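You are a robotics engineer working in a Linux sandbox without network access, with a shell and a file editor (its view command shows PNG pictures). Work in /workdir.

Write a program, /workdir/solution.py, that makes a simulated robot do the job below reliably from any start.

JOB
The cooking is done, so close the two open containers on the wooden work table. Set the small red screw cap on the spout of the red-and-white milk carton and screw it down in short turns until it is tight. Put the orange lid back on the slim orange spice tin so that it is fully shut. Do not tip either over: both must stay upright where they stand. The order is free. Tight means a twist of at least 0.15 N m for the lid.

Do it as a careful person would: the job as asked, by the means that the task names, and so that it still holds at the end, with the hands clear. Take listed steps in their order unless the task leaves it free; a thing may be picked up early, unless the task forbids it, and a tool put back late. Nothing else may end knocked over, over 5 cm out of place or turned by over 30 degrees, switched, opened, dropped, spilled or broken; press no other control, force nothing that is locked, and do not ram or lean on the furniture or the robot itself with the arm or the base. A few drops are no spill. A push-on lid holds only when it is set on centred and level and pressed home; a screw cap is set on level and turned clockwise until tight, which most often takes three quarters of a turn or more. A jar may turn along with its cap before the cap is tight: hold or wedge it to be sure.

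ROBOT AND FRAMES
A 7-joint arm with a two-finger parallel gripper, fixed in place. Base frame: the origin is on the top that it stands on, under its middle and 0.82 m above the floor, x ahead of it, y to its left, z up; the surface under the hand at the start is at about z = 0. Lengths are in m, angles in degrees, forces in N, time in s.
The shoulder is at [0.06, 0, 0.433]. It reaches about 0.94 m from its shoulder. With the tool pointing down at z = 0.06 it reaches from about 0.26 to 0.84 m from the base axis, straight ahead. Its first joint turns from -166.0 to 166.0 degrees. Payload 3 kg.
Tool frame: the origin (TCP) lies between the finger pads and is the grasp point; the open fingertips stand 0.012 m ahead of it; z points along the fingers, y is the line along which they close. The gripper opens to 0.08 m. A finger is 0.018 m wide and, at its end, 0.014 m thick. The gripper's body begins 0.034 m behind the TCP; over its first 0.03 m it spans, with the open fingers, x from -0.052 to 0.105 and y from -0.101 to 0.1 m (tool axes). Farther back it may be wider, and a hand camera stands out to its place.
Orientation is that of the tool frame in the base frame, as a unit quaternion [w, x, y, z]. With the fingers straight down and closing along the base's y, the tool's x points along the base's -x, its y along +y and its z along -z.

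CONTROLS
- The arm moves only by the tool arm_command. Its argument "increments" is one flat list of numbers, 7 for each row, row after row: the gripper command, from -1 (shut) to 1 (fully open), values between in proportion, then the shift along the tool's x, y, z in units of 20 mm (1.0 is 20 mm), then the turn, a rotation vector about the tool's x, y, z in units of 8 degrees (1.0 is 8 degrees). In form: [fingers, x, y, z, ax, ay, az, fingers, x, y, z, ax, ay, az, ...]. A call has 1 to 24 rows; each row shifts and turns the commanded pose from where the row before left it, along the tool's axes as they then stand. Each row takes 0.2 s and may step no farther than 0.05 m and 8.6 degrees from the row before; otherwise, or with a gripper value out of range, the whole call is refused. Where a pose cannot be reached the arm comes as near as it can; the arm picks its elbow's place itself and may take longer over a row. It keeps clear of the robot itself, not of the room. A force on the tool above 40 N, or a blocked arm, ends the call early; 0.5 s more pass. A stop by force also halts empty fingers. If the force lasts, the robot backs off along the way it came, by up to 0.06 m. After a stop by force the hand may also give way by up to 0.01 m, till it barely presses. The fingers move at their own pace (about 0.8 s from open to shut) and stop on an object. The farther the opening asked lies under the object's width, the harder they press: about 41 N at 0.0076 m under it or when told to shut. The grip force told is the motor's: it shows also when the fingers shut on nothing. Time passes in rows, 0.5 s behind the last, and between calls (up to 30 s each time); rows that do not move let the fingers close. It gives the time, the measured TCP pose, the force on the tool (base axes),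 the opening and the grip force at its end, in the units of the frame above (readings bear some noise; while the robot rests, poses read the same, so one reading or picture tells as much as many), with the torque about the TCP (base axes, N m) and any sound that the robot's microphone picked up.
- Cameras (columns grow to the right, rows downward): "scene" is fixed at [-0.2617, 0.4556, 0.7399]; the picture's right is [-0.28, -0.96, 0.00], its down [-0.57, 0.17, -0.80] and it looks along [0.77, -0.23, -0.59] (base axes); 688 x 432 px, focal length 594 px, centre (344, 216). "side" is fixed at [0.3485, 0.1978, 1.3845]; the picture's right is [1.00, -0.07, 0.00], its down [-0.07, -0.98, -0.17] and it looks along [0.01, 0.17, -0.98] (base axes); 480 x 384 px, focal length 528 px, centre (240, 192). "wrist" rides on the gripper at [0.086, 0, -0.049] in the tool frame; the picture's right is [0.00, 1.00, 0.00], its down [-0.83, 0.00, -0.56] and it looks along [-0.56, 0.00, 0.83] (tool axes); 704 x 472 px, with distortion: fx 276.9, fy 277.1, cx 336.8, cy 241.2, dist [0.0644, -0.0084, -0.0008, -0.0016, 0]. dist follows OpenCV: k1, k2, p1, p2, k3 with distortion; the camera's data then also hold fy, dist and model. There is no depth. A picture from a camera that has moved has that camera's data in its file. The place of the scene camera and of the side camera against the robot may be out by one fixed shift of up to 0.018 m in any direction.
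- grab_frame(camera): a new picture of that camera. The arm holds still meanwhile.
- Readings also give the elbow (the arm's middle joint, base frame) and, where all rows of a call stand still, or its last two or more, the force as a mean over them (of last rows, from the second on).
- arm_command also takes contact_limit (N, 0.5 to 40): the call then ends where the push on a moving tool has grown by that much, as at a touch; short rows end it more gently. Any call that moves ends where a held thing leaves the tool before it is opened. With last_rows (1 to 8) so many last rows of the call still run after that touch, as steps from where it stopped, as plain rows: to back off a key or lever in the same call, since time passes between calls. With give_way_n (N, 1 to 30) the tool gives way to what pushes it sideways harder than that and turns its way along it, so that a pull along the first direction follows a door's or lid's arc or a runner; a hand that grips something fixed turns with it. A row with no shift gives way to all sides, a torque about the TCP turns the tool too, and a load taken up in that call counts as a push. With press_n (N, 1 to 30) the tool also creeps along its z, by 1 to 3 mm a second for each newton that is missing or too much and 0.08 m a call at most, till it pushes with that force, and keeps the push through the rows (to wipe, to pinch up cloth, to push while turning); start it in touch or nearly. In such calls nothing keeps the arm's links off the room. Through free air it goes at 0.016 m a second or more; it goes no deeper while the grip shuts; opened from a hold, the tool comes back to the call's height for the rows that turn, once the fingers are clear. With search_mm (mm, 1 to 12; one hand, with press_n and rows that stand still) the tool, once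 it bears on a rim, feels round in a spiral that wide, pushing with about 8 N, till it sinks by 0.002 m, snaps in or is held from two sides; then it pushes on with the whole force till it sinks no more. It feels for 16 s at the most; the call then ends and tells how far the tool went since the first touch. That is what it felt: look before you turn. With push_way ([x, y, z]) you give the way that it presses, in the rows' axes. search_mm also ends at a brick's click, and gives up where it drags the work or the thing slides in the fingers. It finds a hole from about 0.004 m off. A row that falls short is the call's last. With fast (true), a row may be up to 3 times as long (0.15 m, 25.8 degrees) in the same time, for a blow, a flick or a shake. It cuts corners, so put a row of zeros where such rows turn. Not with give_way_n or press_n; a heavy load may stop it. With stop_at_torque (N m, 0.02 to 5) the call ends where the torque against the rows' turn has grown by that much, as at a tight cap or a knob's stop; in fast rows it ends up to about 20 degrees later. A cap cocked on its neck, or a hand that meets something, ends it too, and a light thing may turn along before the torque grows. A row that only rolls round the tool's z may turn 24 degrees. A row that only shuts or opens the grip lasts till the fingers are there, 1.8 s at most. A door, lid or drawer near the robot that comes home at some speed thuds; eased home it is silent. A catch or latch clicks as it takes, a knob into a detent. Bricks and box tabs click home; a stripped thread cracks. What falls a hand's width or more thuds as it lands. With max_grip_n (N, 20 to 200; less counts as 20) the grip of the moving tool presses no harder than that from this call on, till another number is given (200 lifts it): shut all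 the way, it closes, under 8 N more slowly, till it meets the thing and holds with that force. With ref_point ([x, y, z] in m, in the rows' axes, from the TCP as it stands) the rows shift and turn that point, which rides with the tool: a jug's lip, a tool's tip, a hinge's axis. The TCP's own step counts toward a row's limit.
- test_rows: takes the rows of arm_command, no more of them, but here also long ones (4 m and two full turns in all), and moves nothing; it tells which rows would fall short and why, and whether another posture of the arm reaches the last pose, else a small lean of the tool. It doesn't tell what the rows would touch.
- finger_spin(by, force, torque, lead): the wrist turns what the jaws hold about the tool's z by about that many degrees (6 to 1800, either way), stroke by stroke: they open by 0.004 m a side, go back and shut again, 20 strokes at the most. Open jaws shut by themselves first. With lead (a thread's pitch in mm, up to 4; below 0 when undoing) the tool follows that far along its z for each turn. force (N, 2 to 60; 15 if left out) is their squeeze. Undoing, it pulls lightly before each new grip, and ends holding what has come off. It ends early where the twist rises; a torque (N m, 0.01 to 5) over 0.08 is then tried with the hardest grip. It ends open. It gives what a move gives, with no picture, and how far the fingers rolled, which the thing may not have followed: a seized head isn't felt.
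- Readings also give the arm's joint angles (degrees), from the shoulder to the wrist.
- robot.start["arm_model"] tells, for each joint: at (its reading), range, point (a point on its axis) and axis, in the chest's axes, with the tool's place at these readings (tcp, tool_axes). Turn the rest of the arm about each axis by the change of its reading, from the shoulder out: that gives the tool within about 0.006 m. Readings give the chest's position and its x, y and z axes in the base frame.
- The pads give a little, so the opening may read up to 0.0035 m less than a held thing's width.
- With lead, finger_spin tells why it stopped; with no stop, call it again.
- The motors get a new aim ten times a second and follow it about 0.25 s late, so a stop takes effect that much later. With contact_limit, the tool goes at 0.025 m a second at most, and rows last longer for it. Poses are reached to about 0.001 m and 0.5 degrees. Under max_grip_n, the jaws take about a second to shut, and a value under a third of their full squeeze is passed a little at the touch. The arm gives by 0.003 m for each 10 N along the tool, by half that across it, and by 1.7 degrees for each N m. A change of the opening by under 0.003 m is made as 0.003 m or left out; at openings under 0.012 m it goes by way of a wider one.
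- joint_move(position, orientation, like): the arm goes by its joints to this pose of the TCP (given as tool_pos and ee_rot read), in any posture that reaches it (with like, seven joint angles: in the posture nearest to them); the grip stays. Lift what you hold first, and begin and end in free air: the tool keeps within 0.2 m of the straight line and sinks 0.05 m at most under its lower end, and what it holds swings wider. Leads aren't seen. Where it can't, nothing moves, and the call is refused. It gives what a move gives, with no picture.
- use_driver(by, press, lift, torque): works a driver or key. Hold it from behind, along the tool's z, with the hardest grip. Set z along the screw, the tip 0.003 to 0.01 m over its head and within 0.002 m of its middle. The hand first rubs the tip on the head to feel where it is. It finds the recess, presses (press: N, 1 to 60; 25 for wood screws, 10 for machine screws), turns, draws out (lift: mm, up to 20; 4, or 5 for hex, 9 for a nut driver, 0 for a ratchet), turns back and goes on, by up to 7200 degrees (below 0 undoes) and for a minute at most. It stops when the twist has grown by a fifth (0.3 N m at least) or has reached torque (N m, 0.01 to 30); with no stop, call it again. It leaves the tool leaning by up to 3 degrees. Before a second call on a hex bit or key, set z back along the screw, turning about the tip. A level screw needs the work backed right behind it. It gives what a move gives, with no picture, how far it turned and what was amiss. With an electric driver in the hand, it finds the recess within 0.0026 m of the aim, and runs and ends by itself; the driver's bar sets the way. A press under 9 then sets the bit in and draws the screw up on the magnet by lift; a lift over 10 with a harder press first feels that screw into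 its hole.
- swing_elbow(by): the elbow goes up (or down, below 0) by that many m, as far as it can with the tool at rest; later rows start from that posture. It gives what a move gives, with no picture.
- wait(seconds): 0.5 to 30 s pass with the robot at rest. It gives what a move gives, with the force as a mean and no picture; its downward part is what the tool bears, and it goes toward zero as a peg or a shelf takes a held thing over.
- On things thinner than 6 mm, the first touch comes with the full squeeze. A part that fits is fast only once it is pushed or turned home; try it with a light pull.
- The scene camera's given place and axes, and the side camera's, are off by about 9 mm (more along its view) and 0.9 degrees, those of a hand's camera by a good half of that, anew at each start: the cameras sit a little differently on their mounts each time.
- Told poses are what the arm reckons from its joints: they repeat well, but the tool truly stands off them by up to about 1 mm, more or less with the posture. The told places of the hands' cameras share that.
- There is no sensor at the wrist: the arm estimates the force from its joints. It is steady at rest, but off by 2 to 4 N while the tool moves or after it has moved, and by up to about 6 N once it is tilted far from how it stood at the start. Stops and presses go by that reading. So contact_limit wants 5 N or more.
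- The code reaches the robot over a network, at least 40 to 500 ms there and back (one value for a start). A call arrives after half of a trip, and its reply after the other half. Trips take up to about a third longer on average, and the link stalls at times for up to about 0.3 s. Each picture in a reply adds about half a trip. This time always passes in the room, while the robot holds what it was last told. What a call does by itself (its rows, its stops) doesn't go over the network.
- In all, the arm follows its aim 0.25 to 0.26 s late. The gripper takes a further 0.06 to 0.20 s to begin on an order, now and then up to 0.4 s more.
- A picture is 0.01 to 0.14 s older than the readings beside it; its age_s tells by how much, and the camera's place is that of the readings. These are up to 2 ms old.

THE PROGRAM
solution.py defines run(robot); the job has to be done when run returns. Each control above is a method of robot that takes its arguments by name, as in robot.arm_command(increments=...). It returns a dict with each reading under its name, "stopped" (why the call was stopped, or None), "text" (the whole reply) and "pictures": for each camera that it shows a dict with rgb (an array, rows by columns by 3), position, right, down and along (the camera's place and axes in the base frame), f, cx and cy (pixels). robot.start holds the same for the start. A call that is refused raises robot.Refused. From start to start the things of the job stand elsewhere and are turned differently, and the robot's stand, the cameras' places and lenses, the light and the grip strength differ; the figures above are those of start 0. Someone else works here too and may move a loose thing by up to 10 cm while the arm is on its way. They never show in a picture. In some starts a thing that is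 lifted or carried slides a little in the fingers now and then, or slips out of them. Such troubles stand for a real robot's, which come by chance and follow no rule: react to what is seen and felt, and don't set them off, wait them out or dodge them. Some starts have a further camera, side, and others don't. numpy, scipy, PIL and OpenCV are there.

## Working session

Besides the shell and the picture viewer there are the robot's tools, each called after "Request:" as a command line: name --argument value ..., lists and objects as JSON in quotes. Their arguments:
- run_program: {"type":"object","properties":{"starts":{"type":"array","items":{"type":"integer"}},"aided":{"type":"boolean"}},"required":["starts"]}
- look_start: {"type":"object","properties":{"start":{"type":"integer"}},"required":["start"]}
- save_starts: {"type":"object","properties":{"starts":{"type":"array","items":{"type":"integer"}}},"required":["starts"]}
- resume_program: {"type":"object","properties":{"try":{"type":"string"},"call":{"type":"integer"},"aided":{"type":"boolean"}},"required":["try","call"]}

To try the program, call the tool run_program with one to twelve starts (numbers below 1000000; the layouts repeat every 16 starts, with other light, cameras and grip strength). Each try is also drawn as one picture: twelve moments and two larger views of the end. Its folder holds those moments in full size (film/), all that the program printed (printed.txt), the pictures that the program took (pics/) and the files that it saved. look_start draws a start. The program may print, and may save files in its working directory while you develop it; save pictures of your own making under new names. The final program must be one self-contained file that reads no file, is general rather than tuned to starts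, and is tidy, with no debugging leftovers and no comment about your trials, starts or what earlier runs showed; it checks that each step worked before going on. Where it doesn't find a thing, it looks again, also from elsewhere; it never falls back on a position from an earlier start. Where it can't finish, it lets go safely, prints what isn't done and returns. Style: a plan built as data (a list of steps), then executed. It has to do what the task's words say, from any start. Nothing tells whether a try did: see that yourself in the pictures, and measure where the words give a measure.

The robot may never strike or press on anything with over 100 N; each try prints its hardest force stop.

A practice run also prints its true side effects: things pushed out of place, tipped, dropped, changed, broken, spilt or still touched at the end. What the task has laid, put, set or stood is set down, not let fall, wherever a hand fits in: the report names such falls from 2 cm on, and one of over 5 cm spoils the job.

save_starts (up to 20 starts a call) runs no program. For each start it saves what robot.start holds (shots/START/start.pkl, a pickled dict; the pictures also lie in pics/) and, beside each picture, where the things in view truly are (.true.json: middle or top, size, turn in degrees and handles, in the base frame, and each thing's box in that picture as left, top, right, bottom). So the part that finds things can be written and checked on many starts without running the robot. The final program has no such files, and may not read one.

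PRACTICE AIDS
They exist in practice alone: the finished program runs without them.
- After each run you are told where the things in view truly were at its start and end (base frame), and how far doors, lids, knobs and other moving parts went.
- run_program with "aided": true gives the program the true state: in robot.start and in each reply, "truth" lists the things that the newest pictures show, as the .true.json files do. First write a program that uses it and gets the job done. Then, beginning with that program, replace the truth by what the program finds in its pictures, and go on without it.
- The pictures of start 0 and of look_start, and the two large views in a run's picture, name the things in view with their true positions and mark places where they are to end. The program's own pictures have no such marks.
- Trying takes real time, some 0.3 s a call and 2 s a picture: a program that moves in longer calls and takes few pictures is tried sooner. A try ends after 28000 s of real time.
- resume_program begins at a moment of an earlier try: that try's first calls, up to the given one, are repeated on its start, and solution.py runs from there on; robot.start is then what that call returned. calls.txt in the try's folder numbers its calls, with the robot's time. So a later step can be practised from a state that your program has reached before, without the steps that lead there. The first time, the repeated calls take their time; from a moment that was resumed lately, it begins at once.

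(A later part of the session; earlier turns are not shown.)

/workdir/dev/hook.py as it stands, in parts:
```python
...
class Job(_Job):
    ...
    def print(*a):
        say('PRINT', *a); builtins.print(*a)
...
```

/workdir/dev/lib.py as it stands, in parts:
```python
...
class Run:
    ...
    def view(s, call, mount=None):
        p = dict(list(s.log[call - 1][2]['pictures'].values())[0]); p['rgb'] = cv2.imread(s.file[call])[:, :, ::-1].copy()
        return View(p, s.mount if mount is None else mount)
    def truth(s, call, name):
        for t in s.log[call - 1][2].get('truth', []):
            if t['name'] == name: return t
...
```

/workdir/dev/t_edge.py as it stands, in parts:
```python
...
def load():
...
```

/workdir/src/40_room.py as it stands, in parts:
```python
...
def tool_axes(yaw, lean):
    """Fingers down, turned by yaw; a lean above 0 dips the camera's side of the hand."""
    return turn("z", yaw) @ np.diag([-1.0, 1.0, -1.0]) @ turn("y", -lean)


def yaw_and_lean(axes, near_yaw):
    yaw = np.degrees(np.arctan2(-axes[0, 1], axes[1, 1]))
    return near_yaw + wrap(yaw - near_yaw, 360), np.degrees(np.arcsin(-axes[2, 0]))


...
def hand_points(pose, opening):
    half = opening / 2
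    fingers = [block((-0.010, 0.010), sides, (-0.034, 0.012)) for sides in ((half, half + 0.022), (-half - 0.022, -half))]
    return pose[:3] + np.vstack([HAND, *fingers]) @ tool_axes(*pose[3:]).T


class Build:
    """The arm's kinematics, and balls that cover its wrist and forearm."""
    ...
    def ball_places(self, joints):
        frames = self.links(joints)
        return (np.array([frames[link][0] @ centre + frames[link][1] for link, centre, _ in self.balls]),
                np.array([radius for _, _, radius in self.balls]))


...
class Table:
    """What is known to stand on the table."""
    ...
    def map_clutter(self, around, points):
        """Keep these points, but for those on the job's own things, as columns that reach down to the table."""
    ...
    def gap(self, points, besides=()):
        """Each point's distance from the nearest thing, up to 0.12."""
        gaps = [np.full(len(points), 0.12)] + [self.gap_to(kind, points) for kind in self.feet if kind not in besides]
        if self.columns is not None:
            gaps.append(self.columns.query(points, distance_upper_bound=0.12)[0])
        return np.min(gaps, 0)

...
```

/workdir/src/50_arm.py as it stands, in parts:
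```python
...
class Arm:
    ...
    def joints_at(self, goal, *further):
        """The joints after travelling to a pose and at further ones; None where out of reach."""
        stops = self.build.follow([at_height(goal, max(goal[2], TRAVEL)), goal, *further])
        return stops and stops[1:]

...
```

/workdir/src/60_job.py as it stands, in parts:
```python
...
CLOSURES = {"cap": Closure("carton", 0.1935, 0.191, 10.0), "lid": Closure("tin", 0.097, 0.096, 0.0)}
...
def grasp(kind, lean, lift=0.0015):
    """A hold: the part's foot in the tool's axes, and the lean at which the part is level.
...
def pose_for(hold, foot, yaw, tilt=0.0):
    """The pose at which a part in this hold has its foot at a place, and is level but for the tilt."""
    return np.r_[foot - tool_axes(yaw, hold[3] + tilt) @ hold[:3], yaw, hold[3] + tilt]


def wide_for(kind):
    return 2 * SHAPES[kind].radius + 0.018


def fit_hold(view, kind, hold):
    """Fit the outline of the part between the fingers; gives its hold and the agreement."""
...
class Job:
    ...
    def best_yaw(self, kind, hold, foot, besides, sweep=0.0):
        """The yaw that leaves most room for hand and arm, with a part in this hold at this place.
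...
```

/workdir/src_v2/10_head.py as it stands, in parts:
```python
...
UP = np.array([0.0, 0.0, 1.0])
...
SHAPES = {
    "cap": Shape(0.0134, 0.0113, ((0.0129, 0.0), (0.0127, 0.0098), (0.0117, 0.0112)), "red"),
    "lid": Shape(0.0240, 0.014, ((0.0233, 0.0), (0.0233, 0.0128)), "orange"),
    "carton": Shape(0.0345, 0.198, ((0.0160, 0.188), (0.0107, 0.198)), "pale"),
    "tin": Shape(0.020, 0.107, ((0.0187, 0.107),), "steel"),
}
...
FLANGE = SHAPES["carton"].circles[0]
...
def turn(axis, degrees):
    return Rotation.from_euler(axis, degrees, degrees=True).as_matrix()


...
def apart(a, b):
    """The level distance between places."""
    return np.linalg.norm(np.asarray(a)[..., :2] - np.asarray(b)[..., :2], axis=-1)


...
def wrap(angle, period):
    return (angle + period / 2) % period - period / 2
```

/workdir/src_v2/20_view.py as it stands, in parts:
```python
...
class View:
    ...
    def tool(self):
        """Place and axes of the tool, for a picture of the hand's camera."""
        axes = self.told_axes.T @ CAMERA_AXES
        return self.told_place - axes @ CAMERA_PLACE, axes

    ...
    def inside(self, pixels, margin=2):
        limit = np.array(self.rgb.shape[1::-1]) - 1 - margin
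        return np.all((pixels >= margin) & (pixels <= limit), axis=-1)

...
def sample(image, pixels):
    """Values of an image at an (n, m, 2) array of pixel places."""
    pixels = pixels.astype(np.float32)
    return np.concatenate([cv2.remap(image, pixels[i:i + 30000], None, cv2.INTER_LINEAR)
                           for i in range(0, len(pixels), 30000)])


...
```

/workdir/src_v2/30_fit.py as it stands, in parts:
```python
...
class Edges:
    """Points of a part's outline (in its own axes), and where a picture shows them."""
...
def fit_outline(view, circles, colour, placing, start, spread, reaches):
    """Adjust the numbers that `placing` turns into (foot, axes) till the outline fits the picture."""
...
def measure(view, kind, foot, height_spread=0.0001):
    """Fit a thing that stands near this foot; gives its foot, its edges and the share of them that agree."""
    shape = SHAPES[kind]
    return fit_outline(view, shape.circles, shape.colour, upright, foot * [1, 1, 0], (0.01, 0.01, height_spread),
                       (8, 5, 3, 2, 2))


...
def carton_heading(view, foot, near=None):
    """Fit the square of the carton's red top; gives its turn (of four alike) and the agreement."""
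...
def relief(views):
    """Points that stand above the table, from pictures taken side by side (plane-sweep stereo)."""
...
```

```bash
cd /workdir && cat > dev/t_edge3.py <<'E'
import sys; sys.path.insert(0,'/workdir/dev')
import lib
from lib import *
from collections import defaultdict
old=lib.trace
def new(view, image, colour, points, pixels, normals, reach):
    if colour=='steel': return old(view, image, colour, points, pixels, normals, reach)
    steps = np.arange(-reach - 3.0, reach + 3.01, 0.25)
    profile = sample(image, pixels[:, None] + steps[None, :, None] * normals[:, None])
    def shifted(by): return profile[:, 12 + by:len(steps) - 12 + by]
    strength=(shifted(-3)-shifted(3))@np.array([1,-1.35,0])*(-1 if colour=='pale' else 1)
    best = np.clip(strength.argmax(1), 1, strength.shape[1] - 2)
    before, peak, after = (strength[np.arange(len(best)), best + k] for k in (-1, 0, 1))
    found = (peak > 2.5) & (peak >= np.maximum(before, after)) & view.inside(pixels, reach + 3)
    offset = steps[12 + best] + 0.125 * (after - before) / np.maximum(2 * peak - before - after, 1e-6)
    return Edges(view, points[found], (pixels + offset[:, None] * normals)[found], normals[found], len(points))
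rng=np.random.default_rng(0)
R=defaultdict(list)
def both(key,fn):
    row=[]
    for tr in (old,new):
        lib.trace=tr; row.append(fn())
    R[key].append(row)
for name in ['020_start14','020_start0','020_start4','020_start5','016_start6','016_start5','015_start6','013_start5']:
    r=Run(name)
    for c in r.file:
        if name=='020_start5' and c>200 or name=='020_start14' and c>352: continue
        v=r.view(c); place,axes=v.tool()
        w=[l[2] for l in r.log[:c] if 'gripper_width' in l[2]]; w=w[-1]['gripper_width'] if w else 0.08
        jit=np.r_[rng.normal(0,0.001,2),0]
        ca,cap,tin,lid=(r.truth(c,n) for n in ('milk carton','lid','cinnamon tin','cinnamon tin lid'))
        if ca and cap is not None and ca.get('tilt',0)<1 and apart(place,ca['centre'])<0.02 and place[2]<0.3:
            f=np.r_[ca['centre'][:2],0]
            if not 0.19<cap['centre'][2]<0.23:
                def fn(): p,_,a=measure(v,'carton',f+jit); return apart(p,f)*1000,a
                both('spout',fn)
            elif cap['centre'][2]<0.201 and cap['tilt']<3:
                if w>0.035:
                    def fn(): p,_,a=fit_outline(v,(FLANGE,),'pale',upright,f+jit,(0.002,0.002,0.0001),(10,5,3,2)); return apart(p,f)*1000,a
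                    both('flange',fn)
                def fn():
                    p=fit_outline(v,(FLANGE,),'pale',upright,f,(0.002,0.002,0.0001),(10,5,3,2))[0]*[1,1,0]
                    p,_,a=max([fit_outline(v,SHAPES['cap'].circles[:1],'red',upright,p+h*UP,(2e-5,2e-5,0.003),(8,4,2,2)) for h in (0.1935,0.191)],key=lambda x:x[2]); return (p[2]-cap['centre'][2]+0.0055)*1000,a
                both('underside',fn)
                def fn(): h,a=carton_heading(v,f+jit*0.5,ca['yaw']+3); return wrap(h-ca['yaw'],90),a
                both('heading',fn)
        for kind,t in (('cap',cap),('lid',lid)):
            if not t: continue
            f=np.r_[t['centre'][:2],0]; rel=(np.array(t['centre'])-place)@axes
            if t['centre'][2]<0.01 and apart(place,f)<0.03 and place[2]<0.15 and t['tilt']<3:
                def fn(): p,_,a=measure(v,kind,f+jit); return apart(p,f)*1000,a
                both(kind+(' table low' if place[2]<0.025 else ' table'),fn)
            if np.linalg.norm(rel)<0.02 and abs(w-2*SHAPES[kind].radius)<0.003 and t['centre'][2]>SHAPES[CLOSURES[kind].container].height+0.03 and t['tilt']<2:
                lean=yaw_and_lean(axes,0)[1]; h=np.r_[(np.array(t['centre'])-SHAPES[kind].height/2*UP-place)@axes,lean]
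                def fn(): p,a=fit_hold(v,kind,h); return np.linalg.norm((p-h)[:3])*1000,a
                both(kind+' hold',fn)
        if lid and tin and 0.1<lid['centre'][2]<0.105 and w>0.055 and place[2]<0.16:
            f=np.r_[tin['centre'][:2],0]
            def fn(): p,_,a=fit_outline(v,SHAPES['lid'].circles,'orange',upright,f+0.097*UP,(6e-4,6e-4,0.003),(8,4,2,2)); return (p[2]-lid['centre'][2]+0.007)*1000,a
            both('lid on tin',fn)
for k,rows in R.items():
    a=np.array(rows)
    for i,nm in enumerate(('old','new')):
        print('%-14s %s n%d err min/5/50/95/max %s agr min/5/50 %s'%(k,nm,len(a),np.percentile(a[:,i,0],[0,5,50,95,100]).round(1),np.percentile(a[:,i,1],[0,5,50]).round(2)))
E
time python dev/t_edge3.py
```

```text
Traceback (most recent call last):
  File "/workdir/dev/t_edge3.py", line 25, in <module>
    r=Run(name)
  File "/workdir/dev/lib.py", line 9, in __init__
    d = pickle.load(open(s.dir + '/log.pkl', 'rb')); s.__dict__.update(d)
                    ~~~~^^^^^^^^^^^^^^^^^^^^^^^^^^
FileNotFoundError: [Errno 2] No such file or directory: '/workdir/runs/015_start6/log.pkl'

real	0m42.084s
user	0m36.727s
sys	0m5.421s
```

```bash
cd /workdir && sed -i "s/,'015_start6','013_start5'\]/]/" dev/t_edge3.py && time python dev/t_edge3.py
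```

```text
spout          old n35 err min/5/50/95/max [0.2 0.2 0.5 1.3 1.4] agr min/5/50 [0.71 0.8  1.  ]
spout          new n35 err min/5/50/95/max [0.2 0.3 0.6 1.3 1.6] agr min/5/50 [0.74 0.8  0.98]
cap table      old n23 err min/5/50/95/max [0.5 0.7 1.2 2.  2.3] agr min/5/50 [0.34 0.37 0.73]
cap table      new n23 err min/5/50/95/max [0.4 0.7 1.  1.5 1.9] agr min/5/50 [0.52 0.54 0.89]
cap table low  old n16 err min/5/50/95/max [0.4 0.8 1.2 2.3 2.5] agr min/5/50 [0.32 0.42 0.77]
cap table low  new n16 err min/5/50/95/max [0.2 0.4 1.1 2.3 2.4] agr min/5/50 [0.34 0.44 0.81]
cap hold       old n26 err min/5/50/95/max [0.6 0.8 2.  6.3 6.8] agr min/5/50 [0.45 0.58 0.8 ]
cap hold       new n26 err min/5/50/95/max [0.6 0.6 1.4 2.5 6.4] agr min/5/50 [0.41 0.6  0.8 ]
underside      old n315 err min/5/50/95/max [-1.3 -0.9 -0.5  0.9  2.1] agr min/5/50 [0.13 0.28 0.42]
underside      new n315 err min/5/50/95/max [-1.2 -0.9 -0.4  0.2  2. ] agr min/5/50 [0.12 0.32 0.44]
heading        old n315 err min/5/50/95/max [-2.3 -1.2 -0.4  0.4  1.3] agr min/5/50 [0.42 0.48 0.59]
heading        new n315 err min/5/50/95/max [-1.7 -1.3 -0.5  0.7  2.3] agr min/5/50 [0.38 0.49 0.61]
flange         old n70 err min/5/50/95/max [0.1 0.2 0.6 2.4 3.2] agr min/5/50 [0.23 0.26 0.53]
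flange         new n70 err min/5/50/95/max [0.1 0.2 0.6 1.1 1.6] agr min/5/50 [0.3  0.39 0.57]
lid table      old n15 err min/5/50/95/max [0.4 0.5 1.  1.7 2. ] agr min/5/50 [0.62 0.68 0.8 ]
lid table      new n15 err min/5/50/95/max [0.4 0.5 1.  1.7 1.9] agr min/5/50 [0.74 0.74 0.87]
lid table low  old n12 err min/5/50/95/max [0.2 0.3 1.  1.4 1.6] agr min/5/50 [0.39 0.42 0.47]
lid table low  new n12 err min/5/50/95/max [0.1 0.2 1.  1.4 1.5] agr min/5/50 [0.37 0.38 0.53]
lid hold       old n21 err min/5/50/95/max [0.4 0.9 1.2 1.8 1.9] agr min/5/50 [0.33 0.34 0.72]
lid hold       new n21 err min/5/50/95/max [1.  1.1 1.9 3.4 6.4] agr min/5/50 [0.35 0.37 0.63]
lid on tin     old n8 err min/5/50/95/max [-1.  -1.   0.2  0.4  0.4] agr min/5/50 [0.25 0.3  0.55]
lid on tin     new n8 err min/5/50/95/max [-1.1 -1.   0.1  0.3  0.3] agr min/5/50 [0.27 0.31 0.53]
real	0m43.106s
user	0m37.752s
sys	0m5.512s
```

```bash
cd /workdir && sed -n '1,/find the tin/p' runs/020_start0/dbg.txt | grep -v 'recognise\|spout' | cut -c1-230 | sed -n '1,200p' | awk 'NR<45 || /\[(19[0-9]|2[0-9][0-9])\]/'
```

```text
[1] STEP calibrate the hand's camera 0.0
[1]   look for carton from [  0.3262   0.2168   0.42    33.6044 -10.    ]
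[13]    calibrated [-0.2427 -0.6422  4.2339] [-0.2595  0.0916  0.06  ] [0.1641 0.1549 0.2417 0.2654] [0.3106 0.2195 0.0001] err [-0.4  0.5]
[13] STEP find the carton 14.8
[19] STEP pick up the cap 18.4
[19]   look for cap from [  0.3772   0.2642   0.42    35.0075 -10.    ]
[21]    (weak carton 0.36 err [ 7.  -2.1] )
[27]    lean 0.0 room -0.0335 yaw 70
[27]    lean 8.0 room -0.0222 yaw 210
[27]    lean -8.0 room -0.0221 yaw 40
[27]    lean 14.0 room -0.016 yaw 210
[27]    lean -14.0 room -0.0159 yaw 40
[27]    lean 20.0 room -0.004 yaw 200
[27]    lean -20.0 room -0.004 yaw 20
[27]    lean 25.0 room 0.0017 yaw 180
[27] PRINT Could not pick up the cap: there is no room for the hand at the cap
[28] STEP pick up the cap 27.8
[34]    lean 0.0 room -0.0335 yaw 70
[34]    lean 8.0 room -0.0222 yaw 210
[34]    lean -8.0 room -0.0221 yaw 40
[34]    lean 14.0 room -0.016 yaw 210
[34]    lean -14.0 room -0.016 yaw 40
[34]    lean 20.0 room -0.004 yaw 200
[34]    lean -20.0 room -0.004 yaw 20
[34]    lean 25.0 room 0.0031 yaw 180
[34]   grasp [ 0.0024  0.      0.0167 25.    ] 180.09837583824083
[38]    close cap [0.374  0.2611 0.    ] 0.77 err [-1.  -0.9] tool [  0.3796   0.2635   0.1364 180.0619  25.1351]
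[40]    close cap [0.3745 0.2616 0.    ] 0.77 err [-0.5 -0.4] tool [  0.3792   0.2615   0.0764 180.0755  25.1611]
[42]    close cap [ 0.3755  0.2615 -0.0001] 0.56 err [ 0.5 -0.5] tool [  0.3793   0.2616   0.038  180.0804  25.1504]
[44]    close cap [ 0.376   0.2618 -0.0001] 0.65 err [ 1.  -0.2] tool [  0.3805   0.2623   0.0159 180.0964  25.1287]
[45]    grip 0.026 40.7
[46]    hold [ 2.1229  0.     16.1948 25.1326] bias [1.1397 1.1826 0.522  4.1527] 0.36 true mid [-0.9  0.3 11. ] tilt 0 [37.5, 43.0, -0.4, 128.8, 29.5, 32.1, -171.5]
[48]    in hand [-2.2488 -1.5154 19.6739 25.966 ] 0.61 true mid [-0.7  0.2 10.8] tilt 0
[48]   set on: room 0.02 yaw 100.40174564751825
[52]    in hand [ 0.7952 -0.7786 16.1183 21.2255] 0.65 true mid [-0.7  0.3 11.3] tilt 0
[52]    SLID to [ 1.7418  0.     15.3825 25.1326]
[52]    close carton [0.3105 0.2198 0.    ] 0.85 err [-0.5  0.8] tool [  0.3113   0.2158   0.2529 100.2583  24.986 ]
[61]    stopped: stopped in row 3: the force on the tool changed by as much as was asked; the commanded pose now lies on the row's line, as far along as the tool got [0.3114, 0.2155, 0.2087] [  0.3114   0.2146   0.2071 100.4017  2
[63]    lowered [0.     0.0006 0.1944] [-2.3, 2.3, -1.9] part [0.31, 0.221, 0.199] tilt 0 cont [0.31, 0.221] yaw -156.0 tilt 0 rel -149.0 [47.4, -5.8, -6.3, 166.4, 74.9, 21.6, -130.8]
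[63]       flange [ 0.31    0.2195 -0.    ] 0.33 err [-0.  -1.5]
[63]       underside 0.1937 0.32 part [0.31, 0.221, 0.199] tilt 0 cont [0.31, 0.221] yaw -156.0 tilt 0 rel -149.0
[63] STEP screw the cap tight 71.8
[64]    regrip 0.0 100.0 110.30249554731267 0.02
[67]       flange [ 0.3097  0.221  -0.    ] 0.61 err [-0.3  0. ]
[196]       heading 22.7 0.51 tool [  0.31     0.2216   0.2072 110.1388   0.0781] 22.2 -0.11 part [0.31, 0.222, 0.196] tilt 0 cont [0.31, 0.222] yaw -156.0 tilt 0 rel -59.0
[198]       heading 16.5 0.5 tool [  0.3097   0.2222   0.2072 103.5852   0.1305] 21.7 0.1 part [0.31, 0.222, 0.196] tilt 0 cont [0.31, 0.222] yaw -163.0 tilt 0 rel -59.0
[198]     step 7.0 followed 6.2 along 1
[200]       heading 9.6 0.5 tool [ 0.3105  0.2214  0.2071 96.6156  0.2557] 18.8 0.08 part [0.311, 0.222, 0.196] tilt 0 cont [0.311, 0.222] yaw -170.0 tilt 0 rel -58.0
[200]     step 7.0 followed 6.9 along 1
[202]       heading 3.1 0.48 tool [ 0.3096  0.2209  0.2072 89.9003  0.1506] 23.1 0.17 part [0.31, 0.221, 0.196] tilt 0 cont [0.31, 0.221] yaw -176.0 tilt 0 rel -59.0
[202]     step 7.0 followed 6.5 along 2
[204]       heading 85.2 0.52 tool [ 0.3098  0.2215  0.2071 82.2329  0.2124] 22.3 0.23 part [0.31, 0.222, 0.196] tilt 0 cont [0.31, 0.222] yaw 176.0 tilt 0 rel -59.0
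[204]     step 7.0 followed 7.9 along 3
[210]       heading -5.1 0.49 tool [ 0.3095  0.2211  0.2074 81.9607 -0.2595] 2.8 -0.13 part [0.309, 0.221, 0.196] tilt 0 cont [0.31, 0.221] yaw 176.0 tilt 0 rel -59.0
[212]    TRUE MOVE lid [0.309 0.221 0.196] -> [0.317 0.224 0.197] tilt 3
[212] STEP check the cap 201.8
[213]    TRUE MOVE lid [0.317 0.224 0.197] -> [0.307 0.22  0.196] tilt 0
[214]       flange [ 0.3076  0.2204 -0.    ] 0.59 err [-0.4 -0.6]
[214]       underside 0.1898 0.43 part [0.308, 0.221, 0.196] tilt 0 cont [0.308, 0.221] yaw -156.0 tilt 0 rel -59.0
[216] STEP calibrate the hand's camera 204.4
[216] STEP find the tin 204.4
```

```bash
cd /workdir && cat > /tmp/t.py <<'E'
import sys; sys.path.insert(0,'/workdir/dev')
from lib import *
for name,rg in (('020_start0',range(203,216)),('020_start4',None)):
    r=Run(name)
    if rg is None:
        c=[int(l.split(']')[0][1:]) for l in open(r.dir+'/dbg.txt') if 'check the cap' in l][0]; rg=range(c-9,c+3)
    for c in rg:
        n,k,rep=r.log[c-1]; ca=r.truth(c,'milk carton'); cap=r.truth(c,'lid')
        print(c,n,rep.get('t'),rep.get('tool_pos'),rep.get('wrist_force'),rep.get('gripper_width'),'rows',len(k.get('increments',[]))//7,ca and (ca['centre'],ca['yaw'],ca['tilt']),cap and cap['centre'], rep.get('joint angles'))
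E
python /tmp/t.py
```

```text
203 arm_command 193.8 [0.31, 0.2213, 0.207] [0.9, -1.2, 23.8] 0.0262 rows 4 ([0.31, 0.222, 0.099], 176.0, 0) [0.31, 0.222, 0.196] [41.3, -5.5, 0.2, 168.3, -0.2, 16.9, -40.6]
204 grab_frame None None None None rows 0 ([0.31, 0.222, 0.099], 176.0, 0) [0.31, 0.222, 0.196] None
205 arm_command 195.3 [0.31, 0.2209, 0.207] [2.8, 0.4, 15.4] 0.0262 rows 3 ([0.31, 0.221, 0.099], 176.0, 0) [0.31, 0.221, 0.196] [41.2, -5.6, 0.3, 168.3, -0.2, 16.9, -40.2]
206 grab_frame None None None None rows 0 ([0.31, 0.221, 0.099], 176.0, 0) [0.31, 0.221, 0.196] None
207 arm_command 196.7 [0.3092, 0.2198, 0.2073] [3.1, 1.1, 6.6] 0.0262 rows 3 ([0.31, 0.221, 0.099], 175.0, 0) [0.309, 0.22, 0.196] [41.1, -5.8, 0.3, 168.6, -0.3, 16.8, -40.0]
208 grab_frame None None None None rows 0 ([0.31, 0.221, 0.099], 175.0, 0) [0.309, 0.22, 0.196] None
209 arm_command 198.1 [0.3094, 0.221, 0.2071] [3.2, -0.7, 3.4] 0.0262 rows 3 ([0.31, 0.221, 0.099], 176.0, 0) [0.309, 0.221, 0.196] [41.0, -5.6, 0.6, 168.1, -1.1, 17.5, -39.4]
210 grab_frame None None None None rows 0 ([0.31, 0.221, 0.099], 176.0, 0) [0.309, 0.221, 0.196] None
211 arm_command 200.1 [0.3086, 0.2204, 0.2071] [1.1, -0.4, 4.7] 0.026 rows 6 ([0.308, 0.221, 0.099], -156.0, 0) [0.309, 0.221, 0.196] [43.6, -5.8, -2.2, 168.3, -1.0, 17.5, -67.7]
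212 arm_command 201.8 [0.3084, 0.2204, 0.2079] [0.0, 0.2, 2.5] 0.0449 rows 1 ([0.312, 0.222, 0.1], -156.0, 3) [0.317, 0.224, 0.197] [43.5, -6.0, -2.1, 168.5, -1.4, 17.2, -67.4]
213 arm_command 202.6 [0.3073, 0.2203, 0.2217] [2.0, -2.3, -0.3] 0.0451 rows 1 ([0.308, 0.22, 0.099], -156.0, 0) [0.307, 0.22, 0.196] [43.9, -9.3, -2.4, 168.2, 0.0, 21.8, -68.6]
214 grab_frame None None None None rows 0 ([0.308, 0.221, 0.099], -156.0, 0) [0.308, 0.221, 0.196] None
215 grab_frame None None None None rows 0 ([0.308, 0.221, 0.099], -156.0, 0) [0.308, 0.221, 0.196] None
163 arm_command 171.8 [0.1883, 0.2577, 0.2069] [-5.0, -1.3, 23.4] 0.0259 rows 4 ([0.187, 0.256, 0.099], -104.0, 0) [0.188, 0.256, 0.196] [49.7, -10.7, 15.8, 170.8, 7.7, 27.9, 0.4]
164 grab_frame None None None None rows 0 ([0.187, 0.256, 0.099], -105.0, 0) [0.188, 0.256, 0.196] None
165 arm_command 173.4 [0.1896, 0.2572, 0.2072] [-5.4, 2.5, 14.5] 0.0259 rows 3 ([0.188, 0.256, 0.099], -105.0, 0) [0.189, 0.256, 0.196] [49.6, -10.7, 15.7, 170.7, 7.8, 28.1, 0.2]
166 grab_frame None None None None rows 0 ([0.188, 0.256, 0.099], -105.0, 0) [0.189, 0.256, 0.196] None
167 arm_command 175.0 [0.1898, 0.2571, 0.2073] [-3.9, 3.2, 5.3] 0.0259 rows 3 ([0.188, 0.256, 0.099], -105.0, 0) [0.189, 0.256, 0.196] [49.5, -10.7, 15.6, 170.7, 7.7, 28.2, 0.2]
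168 grab_frame None None None None rows 0 ([0.188, 0.256, 0.099], -105.0, 0) [0.189, 0.256, 0.196] None
169 arm_command 176.6 [0.1897, 0.2561, 0.2072] [-0.7, 2.1, 0.1] 0.0259 rows 3 ([0.188, 0.255, 0.099], -105.0, 1) [0.189, 0.255, 0.196] [49.3, -10.9, 16.0, 170.9, 6.9, 28.1, 1.1]
170 grab_frame None None None None rows 0 ([0.188, 0.255, 0.099], -105.0, 1) [0.189, 0.255, 0.196] None
171 arm_command 178.6 [0.1893, 0.2573, 0.2075] [1.9, -1.1, 0.5] 0.0259 rows 5 ([0.189, 0.253, 0.1], -81.0, 2) [0.189, 0.256, 0.197] [50.6, -11.1, 15.3, 171.3, 0.4, 27.1, -16.5]
172 arm_command 179.9 [0.1889, 0.2576, 0.2065] [-1.7, 1.1, -1.1] 0.0451 rows 1 ([0.189, 0.25, 0.099], -81.0, 0) [0.189, 0.25, 0.196] [51.0, -10.6, 14.7, 170.9, 1.6, 27.6, -18.1]
173 arm_command 180.8 [0.1888, 0.2579, 0.2236] [-0.2, 1.6, -1.5] 0.0451 rows 1 ([0.189, 0.25, 0.099], -81.0, 0) [0.189, 0.25, 0.196] [54.6, -14.9, 11.1, 171.0, 1.7, 31.5, -18.3]
174 grab_frame None None None None rows 0 ([0.189, 0.25, 0.099], -81.0, 0) [0.189, 0.25, 0.196] None
```

```bash
cd /workdir && cat dev/t_lay.py; cat dev/handview.py | head -40; python - <<'E'
import json,glob
for s in range(16):
    T={}
    for f in glob.glob('/workdir/shots/%d/pics/*.true.json'%s):
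        t=json.load(open(f)); t=t if isinstance(t,list) else t.get('things',t)
        for x in t: T[x['name']]=x
    print(s,[(n,T[n]['centre'][:2],T[n]['yaw']) if n in T else None for n in ('milk carton','lid','cinnamon tin','cinnamon tin lid')])
E
```

```text
import json,glob,numpy as np,os
rows={}
for d in glob.glob('shots/*'):
    s=int(os.path.basename(d)); T={}
    for f in glob.glob(d+'/pics/*.true.json')+glob.glob(d+'/*.true.json'):
        j=json.load(open(f)); j=j if isinstance(j,list) else j.get('things',j)
        for t in j: T[t['name']]=t
    r=[]
    for n in ('milk carton','lid','cinnamon tin','cinnamon tin lid'):
        t=T.get(n)
        r.append('   none               ' if t is None else '(%.3f %.3f) d=%.3f'%(t['centre'][0],t['centre'][1],np.hypot(t['centre'][0]-.06,t['centre'][1])))
    rows[(s%16,s)]=r
for k in sorted(rows): print(k,*rows[k])
import pickle,cv2,numpy as np
from scipy.spatial.transform import Rotation as Rot
L=pickle.load(open('runs/007_start15/log.pkl','rb'))
ims=[];last=None
for tag,r in L:
    if 'tool_pos' in r: last=r
    if 'taken' in r and 'scene' in r['pictures']:
        c=r['pictures']['scene']; q=last['ee_rot']; R=Rot.from_quat([q[1],q[2],q[3],q[0]]).as_matrix(); p=np.array(last['tool_pos'])
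        C=np.array([c['right'],c['down'],c['along']])
        S=2.0
        im=cv2.resize(c['rgb'][:,:,::-1],None,fx=S,fy=S,interpolation=cv2.INTER_CUBIC)
        def pr(X):
            Y=C@(p+R@np.array(X)-c['position']); return (int((c['cx']+c['f']*Y[0]/Y[2])*S),int((c['cy']+c['f']*Y[1]/Y[2])*S))
        k=len(ims)
        for a in np.arange(-0.12,0.121,0.02):
            for z in np.arange(-0.24,0.021,0.02):
                X=[a,0,z] if k%2==0 else [0,a,z]
                cv2.circle(im,pr(X),2,(0,0,255) if abs(a)<1e-6 or abs(z)<1e-6 else (0,255,0),-1)
        u,v=pr([0,0,0])
        ims.append(im[max(0,v-590):max(0,v-590)+660,u-330:u+330])
cv2.imwrite('v/a.png',np.vstack([np.hstack(ims[:2]),np.hstack(ims[2:])]))
0 [('milk carton', [0.311, 0.219], -156.0), ('lid', [0.375, 0.262], 135.0), ('cinnamon tin', [0.445, 0.582], -165.0), ('cinnamon tin lid', [0.453, 0.481], 135.0)]
1 [('milk carton', [0.229, 0.286], 59.0), None, ('cinnamon tin', [0.535, 0.547], -53.0), ('cinnamon tin lid', [0.453, 0.481], 135.0)]
2 [('milk carton', [0.506, 0.337], -120.0), ('lid', [0.375, 0.262], 135.0), ('cinnamon tin', [0.619, 0.479], 134.0), ('cinnamon tin lid', [0.453, 0.481], 135.0)]
3 [('milk carton', [0.583, 0.389], 117.0), None, ('cinnamon tin', [0.498, 0.348], -32.0), None]
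4 [('milk carton', [0.188, 0.256], -81.0), None, ('cinnamon tin', [0.298, 0.387], 115.0), None]
5 [('milk carton', [0.197, 0.322], -152.0), ('lid', [0.375, 0.262], 135.0), ('cinnamon tin', [0.602, 0.488], -18.0), ('cinnamon tin lid', [0.453, 0.481], 135.0)]
6 [('milk carton', [0.316, -0.052], -6.0), None, ('cinnamon tin', [0.787, 0.086], 102.0), None]
7 [('milk carton', [0.311, 0.223], 123.0), None, ('cinnamon tin', [0.635, 0.47], -17.0), None]
8 [('milk carton', [0.211, 0.299], -161.0), ('lid', [0.375, 0.262], 135.0), ('cinnamon tin', [0.535, 0.544], 160.0), ('cinnamon tin lid', [0.453, 0.481], 135.0)]
9 [('milk carton', [0.421, 0.284], 86.0), ('lid', [0.339, 0.226], 135.0), ('cinnamon tin', [0.53, 0.348], 157.0), ('cinnamon tin lid', [0.417, 0.445], 135.0)]
10 [('milk carton', [0.334, 0.202], 4.0), ('lid', [0.41, 0.297], 135.0), ('cinnamon tin', [0.615, 0.515], -111.0), None]
11 [('milk carton', [0.385, 0.484], -102.0), ('lid', [0.41, 0.297], 135.0), ('cinnamon tin', [0.467, 0.427], 126.0), None]
12 [('milk carton', [0.372, 0.416], 138.0), ('lid', [0.41, 0.297], 135.0), ('cinnamon tin', [0.504, 0.651], -52.0), None]
13 [('milk carton', [0.314, 0.373], -85.0), ('lid', [0.41, 0.297], 135.0), ('cinnamon tin', [0.458, 0.432], 161.0), None]
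14 [('milk carton', [0.561, 0.489], 49.0), None, ('cinnamon tin', [0.531, 0.595], 88.0), None]
15 [('milk carton', [0.317, 0.233], -46.0), None, ('cinnamon tin', [0.587, 0.511], -31.0), None]
```

```bash
cd /workdir && cat > dev/t_room.py <<'E'
import sys; sys.path.insert(0,'/workdir/dev')
import lib
from lib import *
L={0:((0.311,0.219),-156,(0.375,0.262)),7:((0.311,0.223),123,(0.375,0.262)),15:((0.317,0.233),-46,(0.375,0.262)),9:((0.421,0.284),86,(0.339,0.226))}
r=Run('016_start6'); 
for c in r.file:
    t=r.truth(c,'lid')
    if t: break
print(t['centre']); L[6]=((0.316,-0.052),-6,t['centre'][:2])
class FakeArm(Arm):
    def __init__(s,st): s.build=Build(st)
names=['lower','upper','back','stalk','camera','link']
for s,(ca,h,cap) in L.items():
    st=pickle.load(open('/workdir/shots/%d/start.pkl'%s,'rb'))
    job=Job.__new__(Job); job.arm=FakeArm(st); job.table=Table(feet={'carton':np.r_[ca,0],'cap':np.r_[cap,0]},heading=h)
    print('layout',s,'dist',apart(ca,cap))
    for lean in (0,14,20,25,27,-20,-25,-30,-35):
        hold=grasp('cap',lean); room,yaw=job.best_yaw('cap',hold,job.table.feet['cap'],('cap',))
        pose=pose_for(hold,job.table.feet['cap'],yaw); P=hand_points(pose,wide_for('cap')); g=job.table.gap(P,('cap',))
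        loc=(P[g.argmin()]-pose[:3])@tool_axes(*pose[3:])
        stops=job.arm.joints_at(pose); cb,rb=job.arm.build.ball_places(stops[0]); gb=job.table.gap(cb)-rb
        print('  lean',lean,'room %.4f yaw %d'%(room,yaw),'hand %.4f'%g.min(),loc.round(3),'z',P[g.argmin(),2].round(3),'ball %.4f'%gb.min(),gb.argmin(),cb[gb.argmin()].round(3),'lowest',P[:,2].min().round(3))
E
python dev/t_room.py
```

```text
[0.4, -0.08, 0.006]
layout 0 dist 0.07710382610480494
  lean 0 room -0.0335 yaw 59 hand 0.0000 [ 0.022  0.039 -0.06 ] z 0.074 ball -0.0335 0 [0.307 0.206 0.221] lowest 0.001
  lean 14 room -0.0158 yaw 209 hand 0.0005 [-0.052 -0.017 -0.044] z 0.071 ball -0.0158 0 [0.35  0.24  0.237] lowest 0.001
  lean 20 room -0.0035 yaw 199 hand 0.0082 [-0.052  0.017 -0.044] z 0.075 ball -0.0035 0 [0.372 0.249 0.24 ] lowest 0.001
  lean 25 room 0.0112 yaw 199 hand 0.0147 [-0.052  0.017 -0.044] z 0.078 ball 0.0112 0 [0.391 0.257 0.241] lowest 0.001
  lean 27 room 0.0174 yaw 199 hand 0.0174 [-0.052  0.017 -0.044] z 0.079 ball 0.0176 0 [0.399 0.26  0.24 ] lowest 0.001
  lean -20 room -0.0035 yaw 19 hand 0.0000 [ 0.073 -0.007 -0.071] z 0.108 ball -0.0035 0 [0.372 0.249 0.24 ] lowest 0.001
  lean -25 room 0.0000 yaw 49 hand 0.0000 [ 0.088 -0.016 -0.051] z 0.1 ball 0.0025 1 [0.35  0.303 0.24 ] lowest 0.001
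  lean -30 room 0.0000 yaw 69 hand 0.0000 [ 0.108 -0.003 -0.051] z 0.115 ball 0.0080 1 [0.338 0.318 0.236] lowest 0.001
  lean -35 room 0.0000 yaw 69 hand 0.0000 [ 0.108  0.003 -0.044] z 0.114 ball 0.0232 1 [0.346 0.337 0.232] lowest 0.001
layout 7 dist 0.07494664769020694
  lean 0 room -0.0335 yaw 69 hand 0.0000 [ 0.022  0.039 -0.06 ] z 0.074 ball -0.0335 1 [0.282 0.236 0.221] lowest 0.001
  lean 14 room -0.0162 yaw 209 hand 0.0002 [-0.052  0.017 -0.044] z 0.071 ball -0.0162 0 [0.35  0.24  0.237] lowest 0.001
  lean 20 room -0.0040 yaw 209 hand 0.0075 [-0.052  0.017 -0.044] z 0.075 ball -0.0040 0 [0.371 0.253 0.24 ] lowest 0.001
  lean 25 room 0.0106 yaw 209 hand 0.0139 [-0.052  0.017 -0.044] z 0.078 ball 0.0106 0 [0.389 0.264 0.241] lowest 0.001
  lean 27 room 0.0166 yaw 209 hand 0.0166 [-0.052  0.017 -0.044] z 0.079 ball 0.0170 0 [0.396 0.268 0.241] lowest 0.001
  lean -20 room -0.0040 yaw 29 hand 0.0000 [ 0.073 -0.007 -0.078] z 0.114 ball -0.0040 0 [0.371 0.253 0.24 ] lowest 0.001
  lean -25 room 0.0000 yaw 49 hand 0.0000 [ 0.08   0.007 -0.065] z 0.109 ball 0.0023 1 [0.35  0.303 0.24 ] lowest 0.001
  lean -30 room 0.0000 yaw 69 hand 0.0000 [ 0.108 -0.003 -0.074] z 0.134 ball 0.0048 1 [0.338 0.318 0.236] lowest 0.001
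  lean -35 room 0.0000 yaw 69 hand 0.0000 [ 0.108 -0.003 -0.051] z 0.121 ball 0.0199 1 [0.346 0.337 0.232] lowest 0.001
layout 15 dist 0.0648459713474939
  lean 0 room -0.0334 yaw 69 hand 0.0000 [ 0.022  0.016 -0.06 ] z 0.074 ball -0.0334 1 [0.282 0.237 0.221] lowest 0.001
  lean 14 room -0.0165 yaw 209 hand 0.0000 [-0.052 -0.017 -0.066] z 0.092 ball -0.0165 0 [0.35  0.24  0.238] lowest 0.001
  lean 20 room -0.0101 yaw 219 hand 0.0000 [-0.052 -0.017 -0.051] z 0.082 ball -0.0101 0 [0.369 0.257 0.241] lowest 0.001
  lean 25 room 0.0006 yaw 219 hand 0.0006 [-0.052  0.017 -0.044] z 0.078 ball 0.0014 0 [0.385 0.27  0.241] lowest 0.001
  lean 27 room 0.0033 yaw 219 hand 0.0033 [-0.052  0.017 -0.044] z 0.079 ball 0.0070 0 [0.391 0.276 0.241] lowest 0.001
  lean -20 room -0.0101 yaw 39 hand 0.0000 [ 0.059 -0.007 -0.071] z 0.103 ball -0.0101 0 [0.369 0.257 0.241] lowest 0.001
  lean -25 room 0.0000 yaw 39 hand 0.0000 [ 0.066 -0.007 -0.065] z 0.103 ball 0.0014 0 [0.385 0.27  0.241] lowest 0.001
  lean -30 room 0.0000 yaw 59 hand 0.0000 [ 0.08  -0.007 -0.065] z 0.113 ball 0.0061 1 [0.351 0.32  0.237] lowest 0.001
  lean -35 room 0.0000 yaw 69 hand 0.0000 [ 0.075  0.003 -0.044] z 0.096 ball 0.0124 1 [0.346 0.337 0.232] lowest 0.001
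layout 9 dist 0.1004390362359177
  lean 0 room -0.0027 yaw 58 hand 0.0005 [-0.045 -0.029 -0.16 ] z 0.174 ball -0.0027 9 [0.339 0.226 0.181] lowest 0.001
  lean 14 room 0.0000 yaw 138 hand 0.0000 [-0.022 -0.101 -0.06 ] z 0.079 ball 0.0007 2 [0.351 0.305 0.24 ] lowest 0.001
  lean 20 room -0.0005 yaw 148 hand 0.0000 [-0.022 -0.101 -0.06 ] z 0.08 ball -0.0005 2 [0.358 0.292 0.244] lowest 0.001
  lean 25 room 0.0119 yaw 58 hand 0.0207 [-0.052 -0.017 -0.044] z 0.078 ball 0.0119 1 [0.349 0.213 0.244] lowest 0.001
  lean 27 room 0.0189 yaw 58 hand 0.0232 [-0.052 -0.017 -0.044] z 0.079 ball 0.0189 1 [0.354 0.197 0.243] lowest 0.001
  lean -20 room 0.0143 yaw 168 hand 0.0162 [ 0.075 -0.016 -0.081] z 0.118 ball 0.0143 0 [0.343 0.21  0.24 ] lowest 0.001
  lean -25 room 0.0161 yaw 168 hand 0.0161 [ 0.082 -0.016 -0.074] z 0.117 ball 0.0215 0 [0.325 0.22  0.241] lowest 0.001
  lean -30 room 0.0161 yaw 168 hand 0.0161 [ 0.088 -0.016 -0.066] z 0.118 ball 0.0333 0 [0.306 0.23  0.24 ] lowest 0.001
  lean -35 room 0.0199 yaw 158 hand 0.0199 [ 0.022 -0.101 -0.034] z 0.057 ball 0.0444 0 [0.289 0.248 0.237] lowest 0.001
layout 6 dist 0.08854377448471464
  lean 0 room -0.0335 yaw 13 hand 0.0000 [ 0.032  0.065 -0.125] z 0.138 ball -0.0335 1 [ 0.324 -0.021  0.221] lowest 0.001
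  lean 14 room 0.0000 yaw 83 hand 0.0000 [-0.022  0.054 -0.06 ] z 0.079 ball 0.0005 10 [ 0.398 -0.09   0.227] lowest 0.001
  lean 20 room 0.0035 yaw 163 hand 0.0173 [-0.052  0.017 -0.044] z 0.075 ball 0.0035 0 [ 0.392 -0.079  0.24 ] lowest 0.001
  lean 25 room 0.0199 yaw 173 hand 0.0263 [-0.052  0.017 -0.044] z 0.078 ball 0.0199 0 [ 0.413 -0.079  0.241] lowest 0.001
  lean 27 room 0.0200 yaw 143 hand 0.0233 [-0.052  0.017 -0.044] z 0.079 ball 0.0214 0 [ 0.413 -0.098  0.241] lowest 0.001
  lean -20 room 0.0000 yaw -6 hand 0.0000 [ 0.075 -0.016 -0.044] z 0.083 ball 0.0036 0 [ 0.392 -0.077  0.24 ] lowest 0.001
  lean -25 room 0.0000 yaw 13 hand 0.0000 [ 0.088  0.003 -0.044] z 0.093 ball 0.0082 1 [ 0.405 -0.029  0.239] lowest 0.001
  lean -30 room 0.0048 yaw -76 hand 0.0048 [ 0.022 -0.054 -0.034] z 0.057 ball 0.0125 0 [ 0.398 -0.116  0.239] lowest 0.001
  lean -35 room 0.0077 yaw -66 hand 0.0077 [ 0.01  -0.044  0.012] z 0.012 ball 0.0292 0 [ 0.412 -0.135  0.236] lowest 0.001
```

```bash
cd /workdir && cat > /tmp/t.py <<'E'
import sys; sys.path.insert(0,'/workdir/dev')
from lib import *
r=Run('020_start0')
print([c for c in r.file if c<36])
views=[r.view(c) for c in (23,25,27)]
P=relief(views)
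T=Table(feet={'carton':np.array([0.3105,0.2195,0]),'cap':np.array([0.375,0.262,0])},heading=-156)
T.map_clutter('cap',P); K=T.clutter['cap']
near=K[apart(K,[0.375,0.262])<0.2]; print(len(K),len(near))
im=np.full((700,700,3),255,np.uint8)
def px(p): return (int(350-(p[1]-0.262)*1500),int(350-(p[0]-0.375)*1500))
for p in K[np.argsort(K[:,2])]: cv2.circle(im,px(p),2,tuple(int(x) for x in cv2.applyColorMap(np.uint8([[min(255,p[2]/0.21*255)]]),cv2.COLORMAP_JET)[0,0]),-1)
c=T.feet['carton']+np.array([[1,1,0],[1,-1,0],[-1,-1,0],[-1,1,0]])*0.0345@turn('z',-156).T
cv2.polylines(im,[np.array([px(p) for p in c])],True,(0,0,0)); cv2.circle(im,px(T.feet['cap']),20,(0,0,255))
w=cv2.resize(views[0].rgb[:,:,::-1],(1044,700))
cv2.imwrite('/workdir/v/a.png',np.hstack([im,w]))
E
python /tmp/t.py; grep -h "lid" runs/007_start15/printed.txt | head -3; python - <<'E'
import pickle
L=pickle.load(open('/workdir/runs/007_start15/log.pkl','rb'))
for tag,r in L:
    for t in r.get('truth',[]):
        if t['name']=='lid': print(t['centre']); raise SystemExit
E
```

```text
[1, 3, 5, 7, 9, 11, 13, 15, 17, 19, 21, 23, 25, 27, 28, 30, 32, 34]
1579 560
[0.375, 0.262, 0.006]
```

View /workdir/v/a.png

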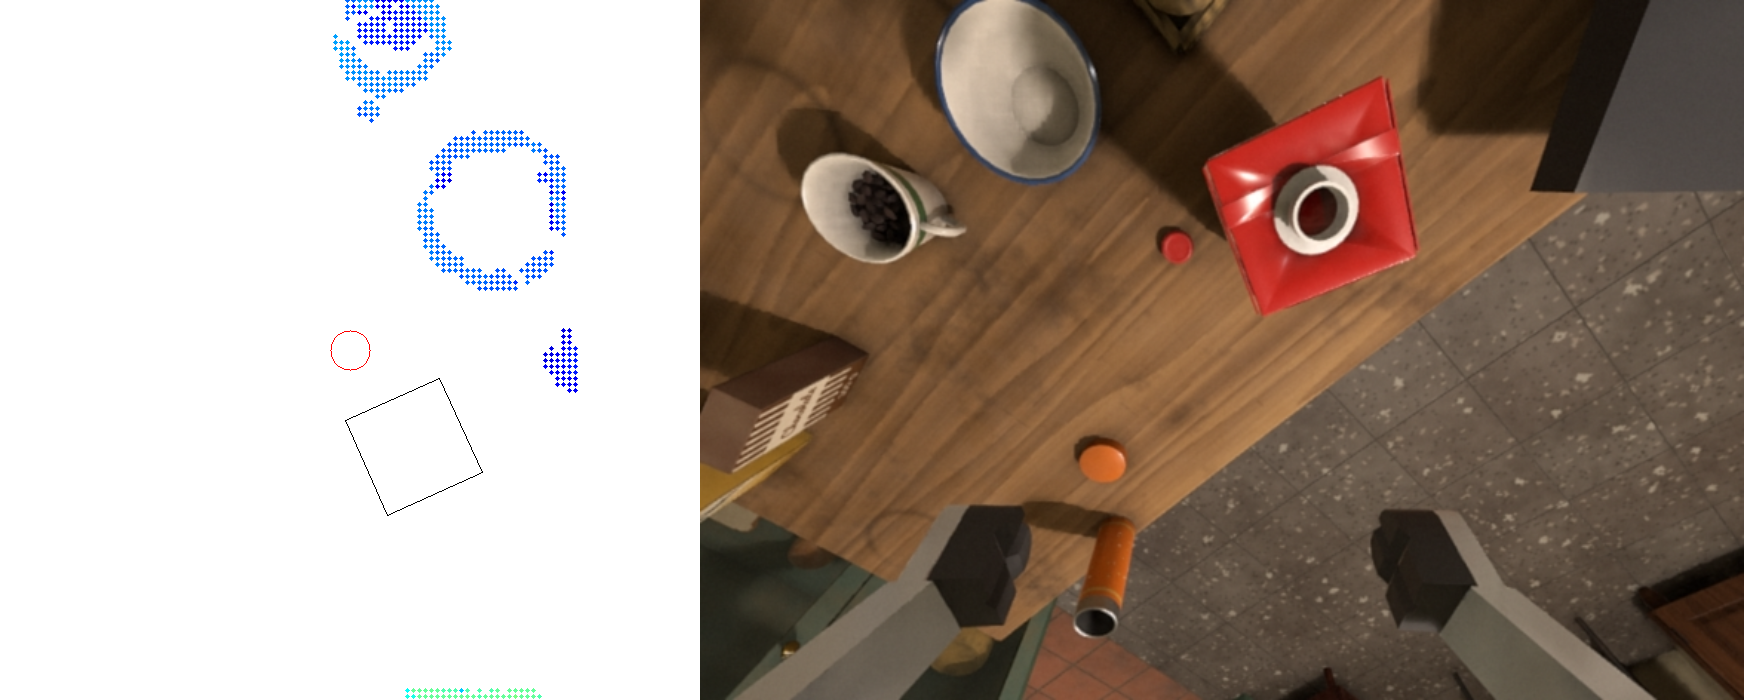

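```bash
cd /workdir && python - <<'E'
import json,glob,pickle
import numpy as np
for s in (0,7,15,9,6,10):
    T={}
    for k in (s,s+16,s+32):
      for f in glob.glob('/workdir/shots/%d/pics/*.true.json'%k):
        t=json.load(open(f)); t=t if isinstance(t,list) else t.get('things',t)
        for x in t: T[x['name']]=x
    c=T['milk carton']['centre']
    print(s)
    for n,x in T.items():
        if 'centre' in x and np.hypot(x['centre'][0]-c[0],x['centre'][1]-c[1])<0.33: print('    ',n,x['centre'],x.get('size'),x.get('yaw'))
E
```

```text
0
     milk carton [0.311, 0.219, 0.099] [0.069, 0.069, 0.198] -156.0
     glazed bowl [0.47, 0.166, 0.025] [0.1, 0.095, 0.051] -42.0
     green-banded coffee cup [0.574, 0.239, 0.029] [0.088, 0.068, 0.059] 165.0
     lid [0.375, 0.262, 0.006] [0.027, 0.027, 0.011] 135.0
     unshelled almond [0.38, -0.001, 0.015] [0.036, 0.024, 0.016] -131.0
     almond basket [0.357, 0.025, 0.015] [0.17, 0.13, 0.03] -135.0
     cinnamon tin lid [0.453, 0.481, 0.007] [0.05, 0.05, 0.014] 135.0
7
     milk carton [0.311, 0.223, 0.099] [0.069, 0.069, 0.198] 122.0
     unshelled almond [0.401, 0.117, 0.015] [0.035, 0.024, 0.016] -131.0
     almond basket [0.392, 0.06, 0.015] [0.17, 0.13, 0.03] -135.0
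     glazed bowl [0.506, 0.202, 0.025] [0.1, 0.095, 0.051] -42.0
     small clay dish [0.262, -0.035, 0.015] [0.136, 0.095, 0.029] 135.0
15
     milk carton [0.317, 0.233, 0.099] [0.069, 0.069, 0.198] -46.0
     lid [0.375, 0.262, 0.006] [0.027, 0.027, 0.011] 135.0
9
     milk carton [0.421, 0.284, 0.099] [0.069, 0.069, 0.198] 86.0
     cinnamon tin [0.53, 0.348, 0.054] [0.04, 0.04, 0.107] 157.0
     cinnamon tin lid [0.417, 0.445, 0.007] [0.05, 0.05, 0.014] 135.0
     lid [0.339, 0.226, 0.006] [0.027, 0.027, 0.011] 135.0
     glazed bowl [0.435, 0.131, 0.025] [0.1, 0.095, 0.051] -42.0
     green-banded coffee cup [0.538, 0.204, 0.029] [0.088, 0.068, 0.059] 165.0
6
     milk carton [0.316, -0.052, 0.099] [0.069, 0.069, 0.198] -6.0
     glazed bowl [0.4, -0.215, 0.025] [0.1, 0.095, 0.051] -87.0
     lid [0.4, -0.08, 0.006] [0.027, 0.027, 0.011] 90.0
     unshelled almond [0.267, -0.201, 0.015] [0.035, 0.024, 0.016] -176.0
     green-banded coffee cup [0.525, -0.236, 0.029] [0.088, 0.068, 0.059] 120.0
10
     milk carton [0.334, 0.202, 0.099] [0.069, 0.069, 0.198] 4.0
     unshelled almond [0.384, -0.001, 0.015] [0.034, 0.024, 0.016] -143.0
     glazed bowl [0.506, 0.202, 0.025] [0.1, 0.095, 0.051] -42.0
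     almond basket [0.392, 0.06, 0.015] [0.17, 0.13, 0.03] -135.0
     green-banded coffee cup [0.609, 0.275, 0.029] [0.088, 0.068, 0.059] 165.0
     lid [0.41, 0.297, 0.006] [0.027, 0.027, 0.011] 135.0
     small clay dish [0.262, -0.035, 0.015] [0.136, 0.095, 0.029] 135.0
```

Request:
look_start --start 15

```text
t: 0.0
tool_pos: [0.1044, 0.3689, 0.397]
ee_rot: [-0.001, 0.001, 1.0, -0.001]
wrist_force: [0.0, 0.0, 0.0]
torque: [0.0, 0.0, 0.0]
gripper_width: 0.08
gripper_force: 0.1
joint angles: [76.9, -29.1, 6.0, 152.8, 3.6, 56.3, 80.3]
elbow: [0.0329, -0.078, 0.7491]
chest position: [0.0, -0.0, 0.4332]
chest axes: [[1.0, 0.0, 0.0], [0.0, 1.0, 0.0], [0.0, 0.0, 1.0]]
pictures: runs/021_start15/pics/000_scene.png, runs/021_start15/pics/000_wrist.png, runs/021_start15/pics/000_side.png
```

```bash
cd /workdir && python - <<'E'
import cv2,numpy as np,pickle
L=pickle.load(open('/workdir/runs/007_start15/log.pkl','rb'))
T={}
for tag,r in L:
    for t in r.get('truth',[]): T.setdefault(t['name'],t)
for n,x in T.items(): print(n,x.get('centre'),x.get('size'))
a=cv2.imread('runs/021_start15/pics/000_scene.png'); b=cv2.imread('runs/021_start15/pics/000_side.png')
b=cv2.resize(b,(int(b.shape[1]*a.shape[0]/b.shape[0]),a.shape[0]))
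cv2.imwrite('v/a.png',np.hstack([a,b]))
E
```

```text
milk carton [0.317, 0.233, 0.099] [0.069, 0.069, 0.198]
cinnamon tin [0.587, 0.511, 0.054] [0.04, 0.04, 0.107]
unshelled almond [0.366, 0.082, 0.015] [0.035, 0.024, 0.016]
almond basket [0.357, 0.025, 0.015] [0.17, 0.13, 0.03]
glazed bowl [0.47, 0.166, 0.025] [0.1, 0.095, 0.051]
lid [0.375, 0.262, 0.006] [0.027, 0.027, 0.011]
small clay dish [0.226, -0.071, 0.015] [0.136, 0.095, 0.029]
green-banded coffee cup [0.574, 0.239, 0.029] [0.088, 0.068, 0.059]
```

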